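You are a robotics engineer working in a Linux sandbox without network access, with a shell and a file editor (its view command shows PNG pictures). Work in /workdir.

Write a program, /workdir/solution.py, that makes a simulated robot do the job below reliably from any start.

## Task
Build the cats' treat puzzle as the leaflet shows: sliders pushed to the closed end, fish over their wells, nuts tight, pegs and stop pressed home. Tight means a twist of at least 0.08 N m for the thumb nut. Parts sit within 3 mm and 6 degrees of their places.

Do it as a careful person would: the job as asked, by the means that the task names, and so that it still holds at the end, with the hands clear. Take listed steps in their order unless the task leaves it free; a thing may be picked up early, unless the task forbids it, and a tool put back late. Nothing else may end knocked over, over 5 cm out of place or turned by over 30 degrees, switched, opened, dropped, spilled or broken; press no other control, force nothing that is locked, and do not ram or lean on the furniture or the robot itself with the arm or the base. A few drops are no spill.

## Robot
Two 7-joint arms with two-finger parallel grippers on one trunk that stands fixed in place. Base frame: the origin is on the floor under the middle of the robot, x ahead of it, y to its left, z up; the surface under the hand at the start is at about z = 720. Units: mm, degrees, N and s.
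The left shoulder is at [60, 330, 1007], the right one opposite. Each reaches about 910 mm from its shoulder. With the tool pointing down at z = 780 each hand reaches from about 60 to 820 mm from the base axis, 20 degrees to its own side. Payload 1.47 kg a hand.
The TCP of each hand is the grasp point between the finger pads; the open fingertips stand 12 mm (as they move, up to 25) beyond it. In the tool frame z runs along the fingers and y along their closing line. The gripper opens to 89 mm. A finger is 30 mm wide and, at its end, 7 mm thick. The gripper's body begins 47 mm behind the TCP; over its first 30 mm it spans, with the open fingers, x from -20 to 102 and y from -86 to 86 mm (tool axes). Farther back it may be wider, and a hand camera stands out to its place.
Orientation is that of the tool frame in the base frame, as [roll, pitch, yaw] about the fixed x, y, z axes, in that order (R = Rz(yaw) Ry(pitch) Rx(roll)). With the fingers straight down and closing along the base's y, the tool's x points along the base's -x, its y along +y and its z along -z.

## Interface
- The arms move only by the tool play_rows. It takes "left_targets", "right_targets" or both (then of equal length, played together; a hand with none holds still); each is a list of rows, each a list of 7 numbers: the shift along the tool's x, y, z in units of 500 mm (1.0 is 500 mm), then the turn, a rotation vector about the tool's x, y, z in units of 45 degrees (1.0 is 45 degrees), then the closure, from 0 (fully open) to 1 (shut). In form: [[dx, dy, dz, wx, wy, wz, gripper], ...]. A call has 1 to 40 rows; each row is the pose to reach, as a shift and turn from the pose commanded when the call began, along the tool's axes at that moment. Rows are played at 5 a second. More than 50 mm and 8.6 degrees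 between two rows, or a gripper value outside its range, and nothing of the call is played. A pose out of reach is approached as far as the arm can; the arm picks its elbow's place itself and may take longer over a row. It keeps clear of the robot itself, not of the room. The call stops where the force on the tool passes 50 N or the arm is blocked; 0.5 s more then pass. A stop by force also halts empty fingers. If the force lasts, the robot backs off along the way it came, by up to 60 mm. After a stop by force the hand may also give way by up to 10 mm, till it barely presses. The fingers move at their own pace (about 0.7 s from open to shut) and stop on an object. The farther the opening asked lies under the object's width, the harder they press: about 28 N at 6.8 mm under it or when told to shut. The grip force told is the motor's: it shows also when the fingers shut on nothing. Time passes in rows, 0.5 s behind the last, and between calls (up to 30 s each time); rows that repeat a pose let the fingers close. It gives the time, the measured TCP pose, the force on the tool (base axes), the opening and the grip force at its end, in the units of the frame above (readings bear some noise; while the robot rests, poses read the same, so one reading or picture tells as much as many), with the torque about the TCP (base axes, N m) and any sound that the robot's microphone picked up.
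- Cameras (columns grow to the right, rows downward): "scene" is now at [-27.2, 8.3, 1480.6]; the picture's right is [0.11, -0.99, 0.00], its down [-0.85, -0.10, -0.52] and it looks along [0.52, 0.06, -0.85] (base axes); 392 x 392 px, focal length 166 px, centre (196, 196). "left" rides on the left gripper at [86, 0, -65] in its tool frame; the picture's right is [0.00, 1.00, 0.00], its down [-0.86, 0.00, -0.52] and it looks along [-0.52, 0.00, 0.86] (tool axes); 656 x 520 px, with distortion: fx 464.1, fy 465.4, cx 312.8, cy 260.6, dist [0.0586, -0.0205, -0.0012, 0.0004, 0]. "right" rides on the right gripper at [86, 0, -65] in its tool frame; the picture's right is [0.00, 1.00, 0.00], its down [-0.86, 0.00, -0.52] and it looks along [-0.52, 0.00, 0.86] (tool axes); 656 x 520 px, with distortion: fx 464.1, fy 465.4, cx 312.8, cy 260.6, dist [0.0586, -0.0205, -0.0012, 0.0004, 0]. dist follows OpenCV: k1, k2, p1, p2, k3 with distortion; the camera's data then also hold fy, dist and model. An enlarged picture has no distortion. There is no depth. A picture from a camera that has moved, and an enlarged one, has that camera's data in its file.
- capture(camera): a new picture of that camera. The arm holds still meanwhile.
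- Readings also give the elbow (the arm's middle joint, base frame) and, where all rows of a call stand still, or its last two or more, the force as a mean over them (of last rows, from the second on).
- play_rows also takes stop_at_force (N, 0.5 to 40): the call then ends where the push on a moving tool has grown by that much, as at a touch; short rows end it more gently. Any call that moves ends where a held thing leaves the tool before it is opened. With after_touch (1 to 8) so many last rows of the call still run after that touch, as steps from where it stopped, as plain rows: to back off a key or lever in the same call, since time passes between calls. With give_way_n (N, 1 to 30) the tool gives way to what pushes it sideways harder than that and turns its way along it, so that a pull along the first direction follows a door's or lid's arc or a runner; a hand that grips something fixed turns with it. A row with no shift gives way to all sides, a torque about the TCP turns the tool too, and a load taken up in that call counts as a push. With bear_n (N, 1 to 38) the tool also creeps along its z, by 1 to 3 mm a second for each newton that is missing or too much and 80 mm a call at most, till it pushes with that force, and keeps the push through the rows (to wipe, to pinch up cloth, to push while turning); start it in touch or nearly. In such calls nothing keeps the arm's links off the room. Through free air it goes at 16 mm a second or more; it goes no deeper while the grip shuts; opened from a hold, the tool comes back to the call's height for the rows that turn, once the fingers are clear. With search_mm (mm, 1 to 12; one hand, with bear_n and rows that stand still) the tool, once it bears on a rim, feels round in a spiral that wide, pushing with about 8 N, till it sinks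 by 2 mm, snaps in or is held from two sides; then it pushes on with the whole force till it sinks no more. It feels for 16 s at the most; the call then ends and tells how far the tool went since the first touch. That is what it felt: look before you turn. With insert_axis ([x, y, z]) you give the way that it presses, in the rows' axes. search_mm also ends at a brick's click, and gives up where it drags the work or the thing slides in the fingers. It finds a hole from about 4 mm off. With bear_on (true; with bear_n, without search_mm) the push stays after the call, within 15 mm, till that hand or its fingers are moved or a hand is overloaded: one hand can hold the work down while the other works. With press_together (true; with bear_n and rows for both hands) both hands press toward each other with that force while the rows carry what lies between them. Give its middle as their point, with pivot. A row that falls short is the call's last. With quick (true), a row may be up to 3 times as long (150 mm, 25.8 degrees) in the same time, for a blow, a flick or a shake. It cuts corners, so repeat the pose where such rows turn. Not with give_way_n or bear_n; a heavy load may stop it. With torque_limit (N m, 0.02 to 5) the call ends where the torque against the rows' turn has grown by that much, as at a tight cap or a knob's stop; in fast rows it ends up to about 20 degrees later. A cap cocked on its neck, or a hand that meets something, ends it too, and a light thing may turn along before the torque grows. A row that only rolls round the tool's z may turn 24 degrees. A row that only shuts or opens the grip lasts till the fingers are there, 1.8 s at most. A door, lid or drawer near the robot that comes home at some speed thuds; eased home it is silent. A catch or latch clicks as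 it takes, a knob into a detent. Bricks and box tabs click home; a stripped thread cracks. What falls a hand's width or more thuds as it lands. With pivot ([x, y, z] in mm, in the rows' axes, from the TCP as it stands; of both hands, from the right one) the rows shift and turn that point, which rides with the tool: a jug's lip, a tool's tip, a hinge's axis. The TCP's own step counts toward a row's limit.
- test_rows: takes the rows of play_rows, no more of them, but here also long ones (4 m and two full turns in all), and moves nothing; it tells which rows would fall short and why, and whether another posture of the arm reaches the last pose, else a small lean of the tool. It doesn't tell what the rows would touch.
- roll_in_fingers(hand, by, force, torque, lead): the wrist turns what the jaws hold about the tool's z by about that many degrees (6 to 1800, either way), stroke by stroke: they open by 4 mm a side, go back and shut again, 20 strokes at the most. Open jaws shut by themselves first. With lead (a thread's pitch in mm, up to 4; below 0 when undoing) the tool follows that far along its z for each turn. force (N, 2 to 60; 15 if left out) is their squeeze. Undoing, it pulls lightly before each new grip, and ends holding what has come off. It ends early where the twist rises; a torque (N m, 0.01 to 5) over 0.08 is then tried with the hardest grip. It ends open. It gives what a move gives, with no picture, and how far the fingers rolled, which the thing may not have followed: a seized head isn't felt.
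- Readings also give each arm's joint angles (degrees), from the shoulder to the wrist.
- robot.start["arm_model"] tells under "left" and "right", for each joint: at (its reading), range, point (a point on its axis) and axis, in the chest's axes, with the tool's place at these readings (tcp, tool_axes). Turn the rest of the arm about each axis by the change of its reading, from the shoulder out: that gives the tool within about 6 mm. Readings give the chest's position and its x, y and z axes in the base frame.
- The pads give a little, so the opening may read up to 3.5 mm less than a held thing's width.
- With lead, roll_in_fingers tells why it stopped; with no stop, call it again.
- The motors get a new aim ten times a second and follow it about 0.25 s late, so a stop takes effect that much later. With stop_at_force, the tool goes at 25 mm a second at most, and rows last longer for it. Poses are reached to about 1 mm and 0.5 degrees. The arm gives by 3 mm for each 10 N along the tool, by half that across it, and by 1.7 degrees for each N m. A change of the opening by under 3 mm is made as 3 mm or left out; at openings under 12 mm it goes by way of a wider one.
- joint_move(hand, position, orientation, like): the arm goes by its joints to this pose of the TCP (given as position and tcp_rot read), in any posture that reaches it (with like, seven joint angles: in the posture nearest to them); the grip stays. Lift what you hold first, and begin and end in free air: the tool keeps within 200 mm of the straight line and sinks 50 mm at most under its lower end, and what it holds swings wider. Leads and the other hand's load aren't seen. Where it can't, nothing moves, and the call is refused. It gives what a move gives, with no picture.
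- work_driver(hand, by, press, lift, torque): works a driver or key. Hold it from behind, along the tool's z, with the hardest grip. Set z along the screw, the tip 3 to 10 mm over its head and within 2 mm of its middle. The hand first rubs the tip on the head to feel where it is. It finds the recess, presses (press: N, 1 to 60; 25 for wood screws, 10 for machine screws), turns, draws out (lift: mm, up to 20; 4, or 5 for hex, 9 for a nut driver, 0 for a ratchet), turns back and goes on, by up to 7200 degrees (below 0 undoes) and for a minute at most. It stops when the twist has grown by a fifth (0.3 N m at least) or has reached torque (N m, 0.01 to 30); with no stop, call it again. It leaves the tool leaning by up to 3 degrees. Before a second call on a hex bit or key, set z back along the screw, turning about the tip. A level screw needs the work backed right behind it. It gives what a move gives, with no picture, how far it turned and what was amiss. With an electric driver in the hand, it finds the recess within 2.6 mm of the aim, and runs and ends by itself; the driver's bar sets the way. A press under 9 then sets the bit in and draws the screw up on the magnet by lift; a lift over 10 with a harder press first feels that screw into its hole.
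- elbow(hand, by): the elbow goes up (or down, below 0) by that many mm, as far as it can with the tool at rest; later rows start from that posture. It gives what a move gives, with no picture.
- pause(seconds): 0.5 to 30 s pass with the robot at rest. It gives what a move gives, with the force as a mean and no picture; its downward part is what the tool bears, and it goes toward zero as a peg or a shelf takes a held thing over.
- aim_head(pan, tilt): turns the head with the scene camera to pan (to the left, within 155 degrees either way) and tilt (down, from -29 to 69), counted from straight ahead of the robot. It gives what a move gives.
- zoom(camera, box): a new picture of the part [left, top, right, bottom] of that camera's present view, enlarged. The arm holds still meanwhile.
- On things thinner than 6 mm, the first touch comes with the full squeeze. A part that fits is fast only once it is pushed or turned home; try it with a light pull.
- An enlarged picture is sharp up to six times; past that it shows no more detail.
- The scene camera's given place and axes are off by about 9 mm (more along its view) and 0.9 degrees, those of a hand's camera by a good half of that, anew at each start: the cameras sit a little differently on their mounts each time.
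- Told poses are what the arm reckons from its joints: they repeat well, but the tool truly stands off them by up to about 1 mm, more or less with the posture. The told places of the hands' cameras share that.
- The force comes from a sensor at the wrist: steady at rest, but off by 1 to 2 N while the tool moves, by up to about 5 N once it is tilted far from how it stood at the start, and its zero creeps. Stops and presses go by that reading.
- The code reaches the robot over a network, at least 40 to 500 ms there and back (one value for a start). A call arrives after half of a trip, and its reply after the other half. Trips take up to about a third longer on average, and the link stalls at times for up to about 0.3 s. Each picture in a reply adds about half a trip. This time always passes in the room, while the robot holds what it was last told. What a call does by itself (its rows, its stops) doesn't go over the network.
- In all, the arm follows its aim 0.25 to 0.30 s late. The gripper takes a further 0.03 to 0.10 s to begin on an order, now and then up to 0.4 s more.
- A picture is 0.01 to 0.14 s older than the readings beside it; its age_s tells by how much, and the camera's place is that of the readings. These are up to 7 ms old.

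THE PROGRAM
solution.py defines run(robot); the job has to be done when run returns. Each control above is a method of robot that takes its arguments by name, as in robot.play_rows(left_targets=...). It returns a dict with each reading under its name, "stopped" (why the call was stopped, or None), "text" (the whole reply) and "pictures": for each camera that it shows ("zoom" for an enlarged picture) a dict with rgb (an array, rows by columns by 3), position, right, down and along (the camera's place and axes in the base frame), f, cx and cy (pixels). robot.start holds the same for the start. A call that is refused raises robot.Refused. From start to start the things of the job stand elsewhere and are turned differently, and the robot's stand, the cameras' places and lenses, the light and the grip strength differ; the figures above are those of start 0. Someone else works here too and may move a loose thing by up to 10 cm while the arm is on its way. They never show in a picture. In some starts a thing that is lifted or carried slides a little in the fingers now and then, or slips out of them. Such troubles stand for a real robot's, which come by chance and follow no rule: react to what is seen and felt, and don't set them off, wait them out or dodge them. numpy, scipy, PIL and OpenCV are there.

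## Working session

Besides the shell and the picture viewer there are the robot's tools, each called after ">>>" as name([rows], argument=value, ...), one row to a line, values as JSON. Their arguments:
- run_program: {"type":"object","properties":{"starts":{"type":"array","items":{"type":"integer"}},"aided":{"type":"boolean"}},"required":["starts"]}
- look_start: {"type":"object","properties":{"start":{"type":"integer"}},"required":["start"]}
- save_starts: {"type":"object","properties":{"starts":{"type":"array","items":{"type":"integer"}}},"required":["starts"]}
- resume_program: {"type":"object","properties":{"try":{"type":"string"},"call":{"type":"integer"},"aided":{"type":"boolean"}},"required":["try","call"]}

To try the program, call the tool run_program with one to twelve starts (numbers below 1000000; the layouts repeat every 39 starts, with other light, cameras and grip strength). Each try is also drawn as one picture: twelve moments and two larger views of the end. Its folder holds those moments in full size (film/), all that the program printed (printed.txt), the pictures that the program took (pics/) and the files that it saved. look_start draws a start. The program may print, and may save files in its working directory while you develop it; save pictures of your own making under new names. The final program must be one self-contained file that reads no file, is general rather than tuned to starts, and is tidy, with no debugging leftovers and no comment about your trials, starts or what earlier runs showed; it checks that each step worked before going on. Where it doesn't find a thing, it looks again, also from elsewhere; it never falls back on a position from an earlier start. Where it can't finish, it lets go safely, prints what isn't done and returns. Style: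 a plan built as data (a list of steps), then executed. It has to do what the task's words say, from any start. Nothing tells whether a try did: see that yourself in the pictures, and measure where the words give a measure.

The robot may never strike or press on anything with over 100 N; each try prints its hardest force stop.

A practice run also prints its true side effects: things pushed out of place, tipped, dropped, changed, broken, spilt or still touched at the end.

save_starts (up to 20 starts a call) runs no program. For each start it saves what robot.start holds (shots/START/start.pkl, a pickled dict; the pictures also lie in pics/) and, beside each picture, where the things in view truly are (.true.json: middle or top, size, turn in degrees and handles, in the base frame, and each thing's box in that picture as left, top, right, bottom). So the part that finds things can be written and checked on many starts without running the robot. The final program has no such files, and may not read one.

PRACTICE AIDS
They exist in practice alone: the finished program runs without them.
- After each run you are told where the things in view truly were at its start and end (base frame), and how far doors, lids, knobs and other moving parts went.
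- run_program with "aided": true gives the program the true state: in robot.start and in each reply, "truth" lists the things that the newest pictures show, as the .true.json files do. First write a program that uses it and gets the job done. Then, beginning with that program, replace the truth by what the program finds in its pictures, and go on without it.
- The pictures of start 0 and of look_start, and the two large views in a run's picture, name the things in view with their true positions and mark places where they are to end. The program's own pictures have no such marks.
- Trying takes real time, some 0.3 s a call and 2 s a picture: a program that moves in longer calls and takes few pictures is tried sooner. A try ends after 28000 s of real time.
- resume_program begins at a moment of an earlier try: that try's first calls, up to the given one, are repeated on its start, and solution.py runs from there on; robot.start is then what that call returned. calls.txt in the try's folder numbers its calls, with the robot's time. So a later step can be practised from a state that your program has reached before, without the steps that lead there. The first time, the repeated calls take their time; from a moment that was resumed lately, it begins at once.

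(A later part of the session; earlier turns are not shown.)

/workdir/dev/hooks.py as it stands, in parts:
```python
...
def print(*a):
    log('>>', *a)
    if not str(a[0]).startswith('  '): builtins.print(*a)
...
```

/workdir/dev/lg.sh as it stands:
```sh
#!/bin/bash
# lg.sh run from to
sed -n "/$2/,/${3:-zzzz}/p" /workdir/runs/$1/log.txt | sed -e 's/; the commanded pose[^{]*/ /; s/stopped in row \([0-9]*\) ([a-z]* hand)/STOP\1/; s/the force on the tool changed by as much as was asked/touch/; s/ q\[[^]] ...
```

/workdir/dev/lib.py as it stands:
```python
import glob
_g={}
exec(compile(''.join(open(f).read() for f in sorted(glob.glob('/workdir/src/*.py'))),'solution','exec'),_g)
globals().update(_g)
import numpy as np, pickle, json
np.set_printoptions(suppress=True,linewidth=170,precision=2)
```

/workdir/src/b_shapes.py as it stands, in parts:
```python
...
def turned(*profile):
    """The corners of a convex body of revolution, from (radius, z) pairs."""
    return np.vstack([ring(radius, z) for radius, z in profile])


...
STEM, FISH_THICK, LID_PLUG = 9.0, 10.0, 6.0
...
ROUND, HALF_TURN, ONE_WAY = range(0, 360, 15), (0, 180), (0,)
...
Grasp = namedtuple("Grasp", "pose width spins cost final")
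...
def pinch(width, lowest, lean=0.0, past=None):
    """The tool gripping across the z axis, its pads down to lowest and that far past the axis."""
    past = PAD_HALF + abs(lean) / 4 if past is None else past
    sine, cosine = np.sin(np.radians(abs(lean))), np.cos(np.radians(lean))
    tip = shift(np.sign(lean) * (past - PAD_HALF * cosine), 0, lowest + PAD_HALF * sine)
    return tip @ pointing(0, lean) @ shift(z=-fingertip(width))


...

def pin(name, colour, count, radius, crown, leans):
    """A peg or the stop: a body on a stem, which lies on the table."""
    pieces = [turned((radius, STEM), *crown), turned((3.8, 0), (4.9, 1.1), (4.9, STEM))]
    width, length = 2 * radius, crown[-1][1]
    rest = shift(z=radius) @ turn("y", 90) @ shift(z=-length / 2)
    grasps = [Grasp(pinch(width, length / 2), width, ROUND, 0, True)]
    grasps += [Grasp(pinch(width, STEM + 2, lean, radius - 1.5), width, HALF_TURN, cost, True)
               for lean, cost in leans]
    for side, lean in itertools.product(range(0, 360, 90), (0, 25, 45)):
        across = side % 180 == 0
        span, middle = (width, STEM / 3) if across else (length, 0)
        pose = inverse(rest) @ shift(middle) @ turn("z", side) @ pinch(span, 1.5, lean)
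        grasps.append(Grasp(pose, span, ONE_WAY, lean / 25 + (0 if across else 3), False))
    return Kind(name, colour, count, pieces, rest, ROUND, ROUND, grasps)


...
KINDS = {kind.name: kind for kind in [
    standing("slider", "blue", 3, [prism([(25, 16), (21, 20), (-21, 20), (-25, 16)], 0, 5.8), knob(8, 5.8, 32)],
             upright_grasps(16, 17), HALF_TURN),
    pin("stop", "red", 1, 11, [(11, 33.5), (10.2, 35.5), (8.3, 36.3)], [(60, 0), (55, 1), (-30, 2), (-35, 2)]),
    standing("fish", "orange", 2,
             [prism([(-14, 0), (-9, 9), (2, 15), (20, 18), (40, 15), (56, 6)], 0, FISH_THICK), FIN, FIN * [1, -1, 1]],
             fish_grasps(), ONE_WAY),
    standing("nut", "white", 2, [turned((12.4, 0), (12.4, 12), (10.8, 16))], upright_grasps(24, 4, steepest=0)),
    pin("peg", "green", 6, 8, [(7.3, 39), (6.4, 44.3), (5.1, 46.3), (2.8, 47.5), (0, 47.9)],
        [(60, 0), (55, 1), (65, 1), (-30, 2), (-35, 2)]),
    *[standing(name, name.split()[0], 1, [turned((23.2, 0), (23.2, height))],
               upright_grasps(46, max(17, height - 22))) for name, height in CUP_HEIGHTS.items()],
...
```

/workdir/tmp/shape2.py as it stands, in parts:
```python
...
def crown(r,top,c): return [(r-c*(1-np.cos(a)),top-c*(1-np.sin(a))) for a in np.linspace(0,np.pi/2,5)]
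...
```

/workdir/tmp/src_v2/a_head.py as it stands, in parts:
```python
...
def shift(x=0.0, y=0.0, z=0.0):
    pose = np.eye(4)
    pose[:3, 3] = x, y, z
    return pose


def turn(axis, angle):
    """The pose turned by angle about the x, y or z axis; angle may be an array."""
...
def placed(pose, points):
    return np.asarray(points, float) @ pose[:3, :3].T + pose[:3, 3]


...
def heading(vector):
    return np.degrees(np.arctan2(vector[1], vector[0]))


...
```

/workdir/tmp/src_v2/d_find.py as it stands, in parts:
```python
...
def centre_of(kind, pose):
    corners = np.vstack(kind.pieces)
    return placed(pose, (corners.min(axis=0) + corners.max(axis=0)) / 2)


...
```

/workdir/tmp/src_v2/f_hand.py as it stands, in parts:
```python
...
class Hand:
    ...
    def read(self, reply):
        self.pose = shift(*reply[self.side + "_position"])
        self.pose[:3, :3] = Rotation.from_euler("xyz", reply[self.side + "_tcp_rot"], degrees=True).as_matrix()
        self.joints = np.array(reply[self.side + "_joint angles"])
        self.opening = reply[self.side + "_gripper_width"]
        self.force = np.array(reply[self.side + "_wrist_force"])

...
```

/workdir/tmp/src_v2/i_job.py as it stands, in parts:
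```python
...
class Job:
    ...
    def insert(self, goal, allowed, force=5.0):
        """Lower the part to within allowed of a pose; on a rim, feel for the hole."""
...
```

View /workdir/start0/pics/000_right.png

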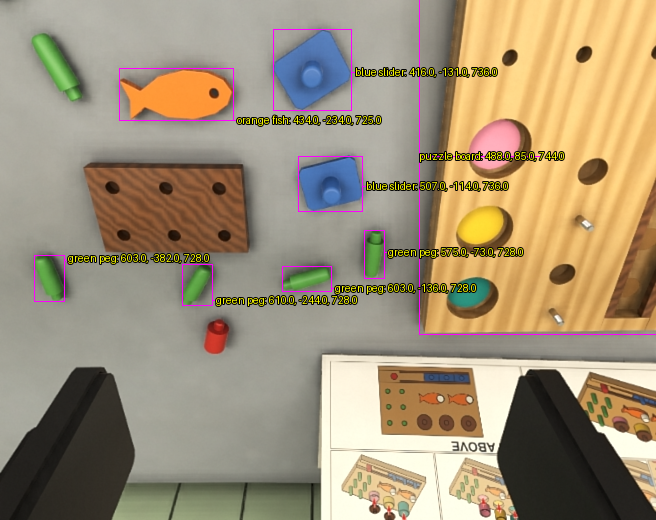

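```bash
cd /workdir && W=170 dev/lg.sh 012_start1 '== peg 1 into' '== peg 3 into' | head -60; echo ......; W=170 dev/lg.sh 012_start1 '== peg 1 pressed' '== teal' | head -70
```

```text
== peg 1 into its hole t=711 real=2689
choose peg [ 610.  -104.9  728. ] q1.01 right board cost 4.6 lean 60 goal [590.6 231.9 741. ]
#226 t719 play l n30  p[279.6,559.7,1008.9] f[-0.4,-0.3,-0.4] w35.6  
#228 t725 play r n21  p[609.0,-119.7,806.1] f[0.1,-0.7,-0.4] w29.9  
#229 capture right
seen q0.86 [-1.  -1.2  0. ] turn 0.3
#230 t727 play r n1  p[607.5,-118.2,777.1] f[0.1,-0.7,0.0] w29.9  
#231 t729 play r n6 {'F': 8} p[607.1,-119.0,750.8] f[-0.2,-0.8,-0.2] w29.9  
#232 t731 play r n1  p[607.0,-119.0,750.9] f[-0.1,-0.8,-0.1] w15.2  
#233 t733 play r n8  p[606.9,-118.5,938.9] f[0.0,-0.8,-0.3] w15.2  
#235 t739 play r n24  p[568.3,234.7,870.7] f[0.0,-0.8,-0.4] w15.2  
#236 t741 play r n4  p[567.7,234.6,795.7] f[0.1,-0.8,-0.2] w15.2  
#237 capture right
held q0.74/0.74 [-1.9 -0.8 -0.3  0.3  0.9 -0. ] true-est [ 2.1  0.3 -2.4]
edges wood q0.91 [-1.2 -0.4  0. ] yaw -0.06
#238 t742 play r n1  p[567.8,234.5,794.9] f[0.2,-1.0,-0.4] w15.2  
#239 t746 play r n12 {'F': 8} p[569.6,234.7,781.6] f[1.7,-0.3,0.0] w15.2 STOP12: touch 
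>>    above 3.7
#240 t747 play r n1  p[568.7,234.6,781.5] f[0.4,-1.1,-0.3] w26.0  
#241 t748 play r n3  p[568.5,234.3,836.9] f[0.2,-0.9,0.1] w26.0  
#242 capture right
edges wood q0.89 [-0.1 -0.1  0. ] yaw -0.08
>>    inspect 0.61 0.74 [ 0.7 -1.2  5.8  0.   0.  -0. ]
== peg 2 into its hole t=748 real=2786
choose peg [ 809.1 -295.   728. ] q0.74 right board cost 1.7 lean 60 goal [539.5 236.1 741. ]
#244 t755 play r n19  p[804.7,-306.8,818.1] f[-0.5,-0.9,-0.2] w29.9  
#245 t756 play r n1  p[804.5,-307.5,807.0] f[0.2,-0.9,-0.1] w29.9  
#246 capture right
seen q0.87 [-0.9  0.   0. ] turn 0.4
#247 t760 play r n1  p[803.7,-307.5,777.2] f[-0.2,-1.0,-0.3] w29.9  
#248 t762 play r n6 {'F': 8} p[803.7,-307.3,752.1] f[-0.1,-0.9,-0.1] w29.9  
#249 t764 play r n1  p[803.9,-307.4,752.3] f[-0.4,-0.8,1.6] w15.2  
#250 t766 play r n3  p[804.0,-307.1,812.1] f[-0.1,-0.8,-0.5] w15.2  
#252 t775 play r n40  p[574.9,190.3,852.6] f[0.4,-1.0,-0.5] w15.2  
#253 t776 play r n2  p[525.5,215.6,853.4] f[0.3,-1.1,0.0] w15.2  
#254 t778 join r n0  p[525.9,216.1,853.6] f[0.2,-0.9,-0.3] w15.2  
#255 t779 play r n3  p[525.1,216.9,795.2] f[0.1,-1.1,-0.2] w15.2  
#256 capture right
held q0.86/0.86 [-2.2 -0.2 -0.3  0.2  1.  -0. ] true-est [ 0.6  0.9 -0.8]
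edges wood q0.90 [ 0.8 -0.8  0. ] yaw 0.01
#257 t781 play r n1  p[526.7,216.3,794.0] f[0.3,-1.2,-0.2] w15.2  
#258 t784 play r n12 {'F': 8} p[527.7,217.8,782.2] f[0.7,0.2,-0.3] w15.2 STOP12: touch 
>>    above 4.4
#259 t785 play r n1  p[526.6,216.5,782.2] f[0.3,-1.2,-0.2] w26.0  
#260 t788 play r n3  p[527.3,216.8,837.2] f[0.1,-0.9,-0.2] w26.0  
#261 capture right
edges wood q0.90 [-0.3 -0.1  0. ] yaw -0.02
>>    inspect 0.82 0.55 [ 0.9 -0.4  6.4  0.   0.  -0. ]
== peg 3 into its hole t=788 real=2923
......
== peg 1 pressed home t=1388 real=4843
#605 t1391 play r n8  p[279.3,-560.4,1009.9] f[0.0,-0.8,-0.1] w88.9  
#607 t1396 play l n18  p[590.6,231.7,832.3] f[-0.4,-0.1,-0.7] w0.0  
#608 capture left
edges wood q0.91 [0.9 0.8 0. ] yaw 0.05
#609 t1398 play l n1  p[590.8,232.9,820.0] f[-0.1,-0.2,-0.6] w0.0  
#610 t1401 play l n18 {'F': 20} p[593.9,231.9,814.3] f[-1.0,0.3,1.1] w0.0 STOP11: touch 
>>    pressed 20 0.8 
#611 t1404 play l n15 {'F': 30} p[595.9,230.9,814.1] f[-1.5,-0.4,2.5] w0.0 STOP10: touch 
>>    pressed 30 0.6 
#612 t1408 play l n15 {'F': 40} p[598.4,228.5,813.3] f[-1.8,0.0,3.2] w0.0 STOP15: touch 
>>    pressed 40 -0.2 
#613 t1409 play l n2  p[597.9,228.5,832.4] f[-0.3,-0.2,-0.6] w0.0  
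== peg 2 pressed home t=1409 real=4988
#615 t1412 play l n2  p[540.9,236.3,834.3] f[-0.1,-0.1,-0.6] w0.0  
#616 capture left
edges wood q0.78 [-0.1  0.2  0. ] yaw -0.05
#617 t1413 play l n1  p[541.1,236.5,822.1] f[-0.3,-0.3,-1.0] w0.0  
#618 t1416 play l n19 {'F': 20} p[544.5,236.0,815.5] f[-1.8,0.6,1.5] w0.0 STOP12: touch 
>>    pressed 20 2.0 
#619 t1419 play l n16 {'F': 30} p[550.0,234.2,816.4] f[-1.1,0.1,4.1] w0.0 STOP11: touch 
>>    pressed 30 2.9 
#620 t1423 play l n16 {'F': 40} p[566.9,224.7,810.8] f[10.5,-10.0,31.7] w0.0  
>>    pressed 40 -2.7 
#621 t1425 play l n3  p[549.0,234.4,832.0] f[-0.3,0.0,-0.5] w0.0  
== peg 3 pressed home t=1425 real=5118
#623 t1427 play l n2  p[586.1,186.0,833.3] f[0.0,0.2,-0.6] w0.0  
#624 capture left
edges wood q0.90 [ 0.3 -0.3  0. ] yaw 0.01
#625 t1429 play l n1  p[585.7,185.4,821.0] f[-0.1,-0.2,-0.6] w0.0  
#626 t1432 play l n18 {'F': 20} p[587.7,185.5,811.0] f[-0.2,-0.6,0.1] w0.0 STOP13: touch 
>>    pressed 20 -2.5 
#627 t1435 play l n13 {'F': 30} p[589.3,185.0,811.4] f[-1.9,0.7,2.9] w0.0 STOP11: touch 
>>    pressed 30 -2.1 
#628 t1438 play l n13 {'F': 40} p[591.7,183.8,811.6] f[-1.8,-0.2,3.2] w0.0 STOP13: touch 
>>    pressed 40 -1.9 
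#629 t1440 play l n2  p[589.9,184.9,832.4] f[-0.2,0.1,-0.7] w0.0  
== peg 4 pressed home t=1440 real=5227
#631 t1442 play l n3  p[492.1,240.4,833.3] f[-0.3,-0.1,-0.7] w0.0  
#632 capture left
edges wood q0.82 [0.3 0.2 0. ] yaw -0.06
#633 t1444 play l n1  p[492.1,240.8,821.1] f[-0.6,-0.3,-0.6] w0.0  
#634 t1446 play l n18 {'F': 20} p[494.6,239.6,816.3] f[-1.7,0.3,1.9] w0.0 STOP10: touch 
>>    pressed 20 2.8 
#635 t1449 play l n16 {'F': 30} p[500.7,237.2,816.7] f[-1.7,-0.2,3.3] w0.0 STOP11: touch 
>>    pressed 30 3.2 
#636 t1454 play l n16 {'F': 40} p[515.1,230.0,812.5] f[0.1,-0.6,0.7] w0.0 STOP16: the force on the tool passed its limit at 50 N (the readings are from after the stop) {'
>>    pressed 40 -1.0 
#637 t1455 play l n2  p[513.4,231.3,832.2] f[-0.1,-0.2,-0.7] w0.0  {'heard': 'thud','stops so far': '1,the hardest at 50 N'}
>> peg 4 pressed home: the left hand did not arrive: it fell short
#638 t1456 play l n1  p[513.4,231.0,832.0] f[-0.3,-0.1,-0.7] w9.9  {'stops so far': '1,the hardest at 50 N'}
#639 t1457 play l n2  p[513.5,231.4,872.5] f[0.0,0.2,-0.5] w9.9  {'stops so far': '1,the hardest at 50 N'}
#641 t1459 play l n2  p[491.3,241.3,832.8] f[-0.5,-0.3,-0.5] w0.0  {'stops so far': '1,the hardest at 50 N'}
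#642 capture left
edges wood q0.81 [-0.2 -0.2  0. ] yaw 0.03
#643 t1460 play l n1  p[491.6,241.3,821.6] f[-0.3,0.0,-0.4] w0.0  {'stops so far': '1,the hardest at 50 N'}
#644 t1465 play l n19 {'F': 20} p[491.5,241.7,786.1] f[0.0,-0.4,-0.6] w0.0  {'stops so far': '1,the hardest at 50 N'}
>>    pressed 20 -27.4 
#645 t1466 play l n1 {'F': 30} p[491.7,241.7,786.4] f[0.0,-0.4,-0.5] w0.0  {'stops so far': '1,the hardest at 50 N'}
>>    pressed 30 -27.1 
#646 t1467 play l n1 {'F': 40} p[491.6,241.7,786.3] f[-0.2,-0.3,-0.7] w0.0  {'stops so far': '1,the hardest at 50 N'}
>>    pressed 40 -27.2 
#647 t1469 play l n3  p[491.7,241.6,834.0] f[-0.1,0.0,-1.2] w0.0  {'stops so far': '1,the hardest at 50 N'}
== peg 5 pressed home t=1469 real=5400
#649 t1471 play l n3  p[536.4,190.8,833.3] f[-0.1,-0.3,-0.8] w0.0  {'stops so far': '1,the hardest at 50 N'}
#650 capture left
edges wood q0.82 [0.3 0.2 0. ] yaw -0.09
#651 t1473 play l n1  p[536.9,190.6,821.6] f[-0.5,0.1,-0.5] w0.0  {'stops so far': '1,the hardest at 50 N'}
#652 t1478 play l n19 {'F': 20} p[536.5,190.4,785.1] f[-0.3,-0.1,-0.3] w0.0  {'stops so far': '1,the hardest at 50 N'}
>>    pressed 20 -28.4 
```

```bash
cd /workdir && W=150 dev/lg.sh 012_start10 'zzzzzz' | head -1; sed -n 1,22p runs/012_start10/log.txt | cut -c1-200; python dev/show.py tmp/a.png 2 0.8 012_start10:$(ls runs/012_start10/v00* | head -4 | sed 's/.*v0*\([0-9]*\).pkl/\1/' | tr '\n' ' ' | sed 's/ $//' | sed 's/ / /g')
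```

```text
   #2 t9 play r n40  p[380.7, -461.5, 1023.9] f[0.1, 0.1, 0.1] w88.8 q[19, -41, -35, 138, -20, 69, -31]  
   #3 t14 play r n18  p[279.6, -560.4, 1010.6] f[-0.3, 0.1, -0.1] w88.8 q[-10, -46, -28, 146, -24, 68, 20]  
   #4 t15 join r n0  p[280.2, -560.1, 1009.5] f[-0.1, 0.1, -0.2] w88.8 q[-46, -40, 0, 147, 0, 63, -2]  
   #6 t17 play l n7  p[487.9, 99.0, 1005.5] f[0.5, -0.2, 0.2] w88.8 q[74, 13, -54, 99, 16, 82, -148]  
   #7 capture left
   #9 t22 play l n16  p[542.4, 110.5, 983.0] f[-0.4, -0.2, 0.2] w88.8 q[82, 13, -69, 111, 35, 62, -86]  
   #10 capture left
   #12 t26 play l n17  p[484.0, 110.5, 1026.6] f[-0.6, -0.1, 0.1] w88.8 q[134, 57, -113, 134, 50, 47, 3]  
   #13 t29 join l n0  p[423.8, 167.1, 771.6] f[-0.3, 0.0, -0.4] w88.8 q[68, 18, -41, 136, 12, 41, 30]  
   #14 t31 join l n0  p[483.7, 110.2, 1026.6] f[-0.5, 0.2, 0.1] w88.8 q[5, -20, 27, 137, -22, 35, 54]  
   #15 capture left
  edges wood q0.71 [-1.5  0.4  0. ] yaw 2.17
  edges wood q0.45 [-0.7 -0.9  0. ] yaw 2.21
  edges wood q0.64 [-0.2 -1.   0. ] yaw 2.15
   #17 t35 play l n12  p[669.1, 377.6, 1051.5] f[-0.3, -0.2, 0.2] w88.8 q[-6, 6, 2, 107, 0, 40, 0]  
   #18 capture left
   #20 t38 play l n13  p[378.6, 395.5, 1050.8] f[-0.5, -0.1, 0.0] w88.8 q[-10, -55, -1, 155, -2, 51, 1]  
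   #21 capture left
   #23 t41 play l n9  p[279.4, 560.4, 1009.6] f[-0.1, -0.1, -0.3] w88.8 q[-31, -41, -12, 147, -10, 64, 8]  
   #25 t50 play r n40  p[587.6, -145.8, 1060.7] f[0.1, 0.1, 0.0] w88.8 q[0, 21, 24, 76, -6, 88, -94]  
   #26 t54 play r n16  p[512.4, 100.1, 1006.0] f[0.2, 0.3, 0.1] w88.8 q[25, 46, 35, 49, -17, 97, -129]  
   #27 capture right
```

```bash
cd /workdir && grep -h "REFUSED" runs/*/log.txt | cut -c1-220 | head; echo; grep -h " join " runs/012*/log.txt | wc -l;  for r in 012_start1 012_start8 012_start10; do grep -B1 " join " runs/$r/log.txt | sed 's/ f\[[^]]*\]//; s/{.*//' | cut -c1-110 | head -24; done; grep -h -E "^==|inspect|above|short" runs/012_start8/log.txt | cut -c1-90 | paste -sd' ' | sed 's/==/\n==/g; s/>>  *//g' | cut -c1-200
```

```text
   #25 joint_move REFUSED it found no way there; nothing moved
   #25 joint_move REFUSED it found no way there; nothing moved
   #25 joint_move REFUSED it found no way there; nothing moved

30
   #16 t30 play l n14  p[378.6, 395.8, 1051.2] w88.9 q[10, -57, -16, 154, -22, 55, 17]  
   #17 t32 join l n0  p[378.7, 395.7, 1051.7] w88.9 q[-12, -55, 0, 155, 0, 52, 0]  
--
   #38 t84 play r n6  p[280.0, -560.3, 1010.4] w88.9 q[-18, -44, -22, 146, -19, 66, 16]  
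   #39 t86 join r n0  p[280.1, -559.6, 1010.0] w88.9 q[-46, -40, 0, 147, 0, 63, -1]  
--
   #59 t138 play l n38  p[480.6, -111.7, 817.8] w29.7 q[7, 50, 53, 89, -44, 63, -32]  
   #60 t140 join l n0  p[480.2, -111.7, 817.8] w29.7 q[47, 36, 0, 92, 0, 52, -58]  
--
   #160 t328 play l n22  p[604.6, 330.5, 804.0] w38.5 q[34, 32, -38, 109, 27, 47, 87]  
   #161 t329 join l n0  p[604.4, 331.4, 804.5] w38.5 q[3, 26, -3, 110, 2, 44, 103]  
--
   #253 t776 play r n2  p[525.5, 215.6, 853.4] w15.2 q[68, 50, -33, 104, -31, -40, 43]  
   #254 t778 join r n0  p[525.9, 216.1, 853.6] w15.2 q[39, 45, 10, 109, -8, -33, -4]  
--
   #264 t798 play r n22  p[608.9, -157.9, 817.8] w29.9 q[33, 25, -11, 116, -44, 30, -85]  
   #265 t801 join r n0  p[609.0, -158.2, 816.5] w29.9 q[62, 32, -42, 119, -16, 22, -104]  
--
   #273 t814 play r n22  p[568.2, 169.1, 839.8] w15.2 q[36, 48, 18, 107, 24, -38, -26]  
   #274 t816 join r n0  p[568.1, 169.1, 838.3] w15.2 q[56, 46, -12, 109, 4, -34, 8]  
--
   #286 t859 play r n37  p[280.7, -560.7, 1010.6] w36.1 q[-23, -43, -18, 147, -15, 65, 12]  
   #287 t861 join r n0  p[280.8, -560.5, 1010.1] w36.1 q[-46, -40, 0, 147, 0, 63, -2]  
--
   #16 t31 play l n12  p[378.8, 395.8, 1052.0] w88.8 q[16, -58, -20, 154, -27, 57, 22]  
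   #17 t33 join l n0  p[379.6, 395.7, 1050.8] w88.8 q[-12, -54, 0, 155, 0, 52, 0]  
--
   #165 t342 play r n29  p[278.9, -559.2, 1009.7] w45.5 q[-3, -50, -32, 146, -29, 71, 25]  
   #166 t344 join r n0  p[280.2, -560.4, 1009.7] w45.5 q[-46, -40, 0, 147, 0, 63, -1]  
--
   #234 t769 play r n36  p[647.8, -89.9, 816.4] w15.2 q[57, 48, -37, 126, 0, -44, 31]  
   #235 t771 join r n0  p[648.0, -88.7, 817.5] w15.2 q[37, 42, -11, 126, 12, -45, 5]  
--
   #312 t930 play r n15  p[598.4, -89.2, 859.2] w14.8 q[68, 38, -43, 138, 2, -44, 28]  
   #313 t932 join r n0  p[598.2, -88.2, 859.9] w14.8 q[46, 31, -16, 137, 16, -45, 5]  
--
   #350 t1006 play r n22  p[553.8, -51.2, 861.9] w14.8 q[-28, 41, 54, 143, -6, -41, -36]  
   #351 t1008 join r n0  p[554.5, -51.5, 861.6] w14.8 q[-9, 32, 28, 141, -23, -44, -10]  
--
   #370 t1056 play r n18  p[473.4, -375.3, 809.2] w15.2 q[-93, 52, 71, 128, -10, 52, -105]  
   #371 t1057 join r n0  p[473.7, -376.2, 807.8] w15.2 q[-74, 30, 51, 127, 21, 54, -129]  
--
   #388 t1085 play r n23  p[553.7, -98.7, 869.2] w14.8 q[-42, 41, 59, 147, -12, -37, -37]  
   #389 t1087 join r n0  p[553.8, -98.9, 868.7] w14.8 q[-19, 29, 30, 144, -34, -44, -7]  
--
   #516 t1321 play l n12  p[436.2, -83.3, 818.1] w60.0 q[11, 35, 42, 105, -30, 52, -113]  
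   #517 t1323 join l n0  p[436.0, -82.6, 818.0] w60.0 q[43, 27, 5, 106, -3, 47, -130]  
--
   #3 t14 play r n18  p[279.6, -560.4, 1010.6] w88.8 q[-10, -46, -28, 146, -24, 68, 20]  
   #4 t15 join r n0  p[280.2, -560.1, 1009.5] w88.8 q[-46, -40, 0, 147, 0, 63, -2]  
--
   #12 t26 play l n17  p[484.0, 110.5, 1026.6] w88.8 q[134, 57, -113, 134, 50, 47, 3]  
   #13 t29 join l n0  p[423.8, 167.1, 771.6] w88.8 q[68, 18, -41, 136, 12, 41, 30]  
   #14 t31 join l n0  p[483.7, 110.2, 1026.6] w88.8 q[5, -20, 27, 137, -22, 35, 54]  
--
   #158 t297 play r n37  p[278.8, -559.4, 1008.8] w45.6 q[-23, -43, -19, 147, -15, 65, 12]  
   #159 t299 join r n0  p[280.3, -560.1, 1009.6] w45.6 q[-46, -40, 0, 147, 0, 63, -2]  
--
   #227 t700 play r n24  p[621.3, 1.0, 838.8] w15.2 q[59, 46, -37, 123, -17, -45, 35]  
   #228 t701 join r n0  p[621.2, 2.2, 839.6] w15.2 q[36, 39, -6, 124, -2, -42, 5]  
--
   #266 t786 play l n24  p[573.2, 23.6, 865.7] w15.2 q[70, 36, -48, 135, -24, -41, 39]  
   #267 t788 join l n0  p[573.2, 23.8, 865.5] w15.2 q[36, 26, -4, 137, 2, -38, 2]  
--
   #590 t1316 play l n24  p[279.0, 560.6, 1008.8] w24.0 q[-11, -46, -28, 146, -23, 68, 19]  
   #591 t1318 join l n0  p[279.9, 559.9, 1009.8] w24.0 q[-46, -40, 0, 147, 0, 63, -1]  

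== slider 1 to the closed end t=70 real=198 above -2.2 short [-0.6 -0.7 -2.3 -0.3  0.1 -0.3] inspect 0.49 1.0 [ 0.4  0.1 -1.   0.   0.  -0. ] 
== slider 2 to the closed end t=126 real=381 above -0.6 short [-0.6 -0.1 -0.4  0.1  0.1 -0. ] inspect 0.51 1.0 [ 0.7 -0.6 -0.7  0.   0.  -0. ] 
== slider 3 to the closed end t=160 real=480 above -0.6 short [-0.7 -0.9 -0.3  0.1  0.1  0.1] inspect 0.4 1.0 [ 0.  -0.1  0.7  0.   0.   0. ] 
== stop into its hole t=237 real=741 
== stop pressed home t=268 real=831 
== fish 1 on its stud t=281 real=867 above -1.5 inspect 0.89 0.97 [-0.   0.4 -1.1  0.   0.   0.1] 
== fish 2 on its stud t=305 real=943 above -1.0 inspect 0.86 0.96 [ 0.2 -0.1 -0.4  0.   0.   0.1] 
== nut 1 tight t=334 real=1031 above 5.9 inspect 0.94 0.74 [-0.1 -0.2  0.9  0.   0.   0. ] 
== nut 2 tight t=520 real=1883 above 6.3 inspect 0.93 0.83 [-0.1  0.   1.   0.   0.   0. ] 
== peg 1 into its hole t=700 real=2729 above 3.5 inspect 0.67 0.61 [-1.2  1.   6.2  0.   0.  -0. ] 
== peg 2 into its hole t=739 real=2830 above -0.3 inspect 0.72 0.65 [-1.5  0.5  0.3  0.   0.  -0. ] 
== peg 3 into its hole t=798 real=3119 above 1.0 inspect 0.59 0.64 [-1.3  1.   6.4  0.   0.   0. ] 
== peg 4 into its hole t=884 real=3489 above 0.8 inspect 0.65 0.78 [-1.   1.3  5.3  0.   0.   0. ] 
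== peg 5 into its hole t=959 real=3873 above 1.6 inspect 0.6 0.67 [-1.3  0.9  5.   0.   0.  -0. ] 
== peg 6 into its hole t=1036 real=4228 above 0.2 inspect 0.65 0.72 [-1.1  0.8  5.   0.   0.  -0. ] 
== peg 1 pressed home t=1114 real=4608 peg 1 pressed home: the right hand did not arrive: it fell short 
== peg 2 pressed home t=1153 real=4850 
== peg 3 pressed home t=1170 real=4982 peg 3 pressed home: the right hand did not arrive: it fell short 
== peg 4 pressed home t=1200 real=5190 peg 4 pressed home: the right hand did not arrive: it fell short 
== peg 5 pressed home t=1229 real=5397 peg 5 pressed home: the right hand did not arrive: it fell short 
== peg 6 pressed home t=1258 real=5647 
== teal cup into its recess t=1273 real=5794 above -1.6 inspect 0.91 0.61 [ 0.2  0.1 -1.   0.   0.  -0. ] 
== yellow cup into its recess t=1307 real=5974 above -1.1 inspect 0.93 0.99 [ 0.1  0.  -0.3  0.   0.   0. ] 
== pink cup into its recess t=1342 real=6147 above -1.4 inspect 0.87 0.79 [0.7 0.1 0.1 0.  0.  0. ] 
== lid on the teal cup t=1370 real=6361 above -1.2 inspect 0.91 0.96 [ 0.5  0.7 -0.8  0.   0.  -0. ] 
== lid on the yellow cup t=1396 real=6501 above -1.5 inspect 0.85 0.96 [-0.2  0.7 -0.6  0.   0.  -0. ] 
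== lid on the pink cup t=1422 real=6663 above -1.1 inspect 0.8 0.98 [-0.2  0.2 -0.6  0.   0.   0. ]
```

```bash
cd /workdir && python - <<'EOF'
import re
def sub(path, old, new, count=1):
    s=open(path).read(); assert s.count(old)>=1,(path,old); open(path,'w').write(s.replace(old,new,count))

# ---- shapes
p='src/b_shapes.py'
sub(p,'''def pin(name, colour, count, radius, crown, leans):
    """A peg or the stop: a body on a stem, which lies on the table."""
    pieces = [turned((radius, STEM), *crown), turned((3.8, 0), (4.9, 1.1), (4.9, STEM))]
    width, length = 2 * radius, crown[-1][1]
    rest = shift(z=radius) @ turn("y", 90) @ shift(z=-length / 2)
    grasps = [Grasp(pinch(width, length / 2), width, ROUND, 0, True)]
''','''def pin(name, colour, count, radius, crown, leans):
    """A peg or the stop: a body on a stem, which lies on the table."""
    pieces = [turned((radius, STEM), *crown), turned((3.8, 0), (4.9, 1.1), (4.9, STEM))]
    width, length = 2 * radius, crown[-1][1]
    taper = heading((crown[0][1] - STEM, radius - crown[0][0]))
    rest = shift(STEM - length / 2, 0, radius) @ turn("y", 90 + taper) @ shift(z=-STEM)
    grasps = [Grasp(pinch(width, 25), width, ROUND, 0, True)]
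''')
sub(p,'[(11, 33.5), (10.2, 35.5), (8.3, 36.3)], [(60, 0), (55, 1), (-30, 2), (-35, 2)]','[(11, 33.2), (10.2, 35.2), (8.3, 36)], [(60, 0), (55, 1), (-30, 2), (-35, 2)]')
sub(p,'[(7.3, 39), (6.4, 44.3), (5.1, 46.3), (2.8, 47.5), (0, 47.9)]','[(7.4, 38.1), (6.4, 43.4), (5.1, 45.4), (2.8, 46.6), (0, 47)]')
sub(p,'turned((23.2, 0), (23.2, height))','turned((23, 0), (23, height))')
sub(p,'turned((12.4, 0), (12.4, 12), (10.8, 16))','turned((12.5, 0), (12.5, 12), (10.8, 16))')
sub(p,'''    grasps += [Grasp(pinch(width, STEM + 2, lean, radius - 1.5), width, HALF_TURN, cost, True)
               for lean, cost in leans]''','''    grasps += [Grasp(pinch(width, STEM + 2, lean, radius - 1.5), width, HALF_TURN, cost, True)
               for lean, cost in leans]''')
EOF
sed -n 1,200p tmp/t1.py | head -30; grep -c " test " runs/012*/log.txt; python - <<'EOF'
import sys; sys.path.insert(0,'/workdir/dev')
from lib import *
for n in ('peg','stop'):
    k=KINDS[n]; print(n,centre_of(k,k.rest),placed(k.rest,np.vstack(k.pieces)).min(0),k.rest[:3,2])
EOF
```

```text
import sys; sys.path.insert(0,'dev')
from lib import *
import glob
for run in ['012_start1','012_start8','012_start10']:
    print(run); last={}
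    for f in sorted(glob.glob(f'runs/{run}/v*.pkl')):
        d=pickle.load(open(f,'rb'))
        out=[]
        for t in d['truth'] or []:
            if t['name']=='green peg' and t['centre'][2]>760 and t['centre'][2]<775:
                c=placed(inverse(d['board']),t['centre'])
                h=int(np.argmin([np.linalg.norm(c[:2]-x) for x in PEG_HOLES]))
                s=(tuple(t['centre']),t.get('tilt'))
                if last.get(h)!=s: out.append(f"h{h} off{(c[:2]-PEG_HOLES[h]).round(1)} z{t['centre'][2]} tilt{t.get('tilt')} sz{t['size']}")
                last[h]=s
        if out: print(f[-8:-4],d['caller'][-1],'; '.join(out))
runs/012_start1/log.txt:0
runs/012_start10/log.txt:0
runs/012_start8/log.txt:0
peg [-0.   0.   7.7] [-23.58  -8.     0.  ] [ 1.    0.   -0.02]
stop [ 0.  0. 11.] [-18. -11.   0.] [1. 0. 0.]
```

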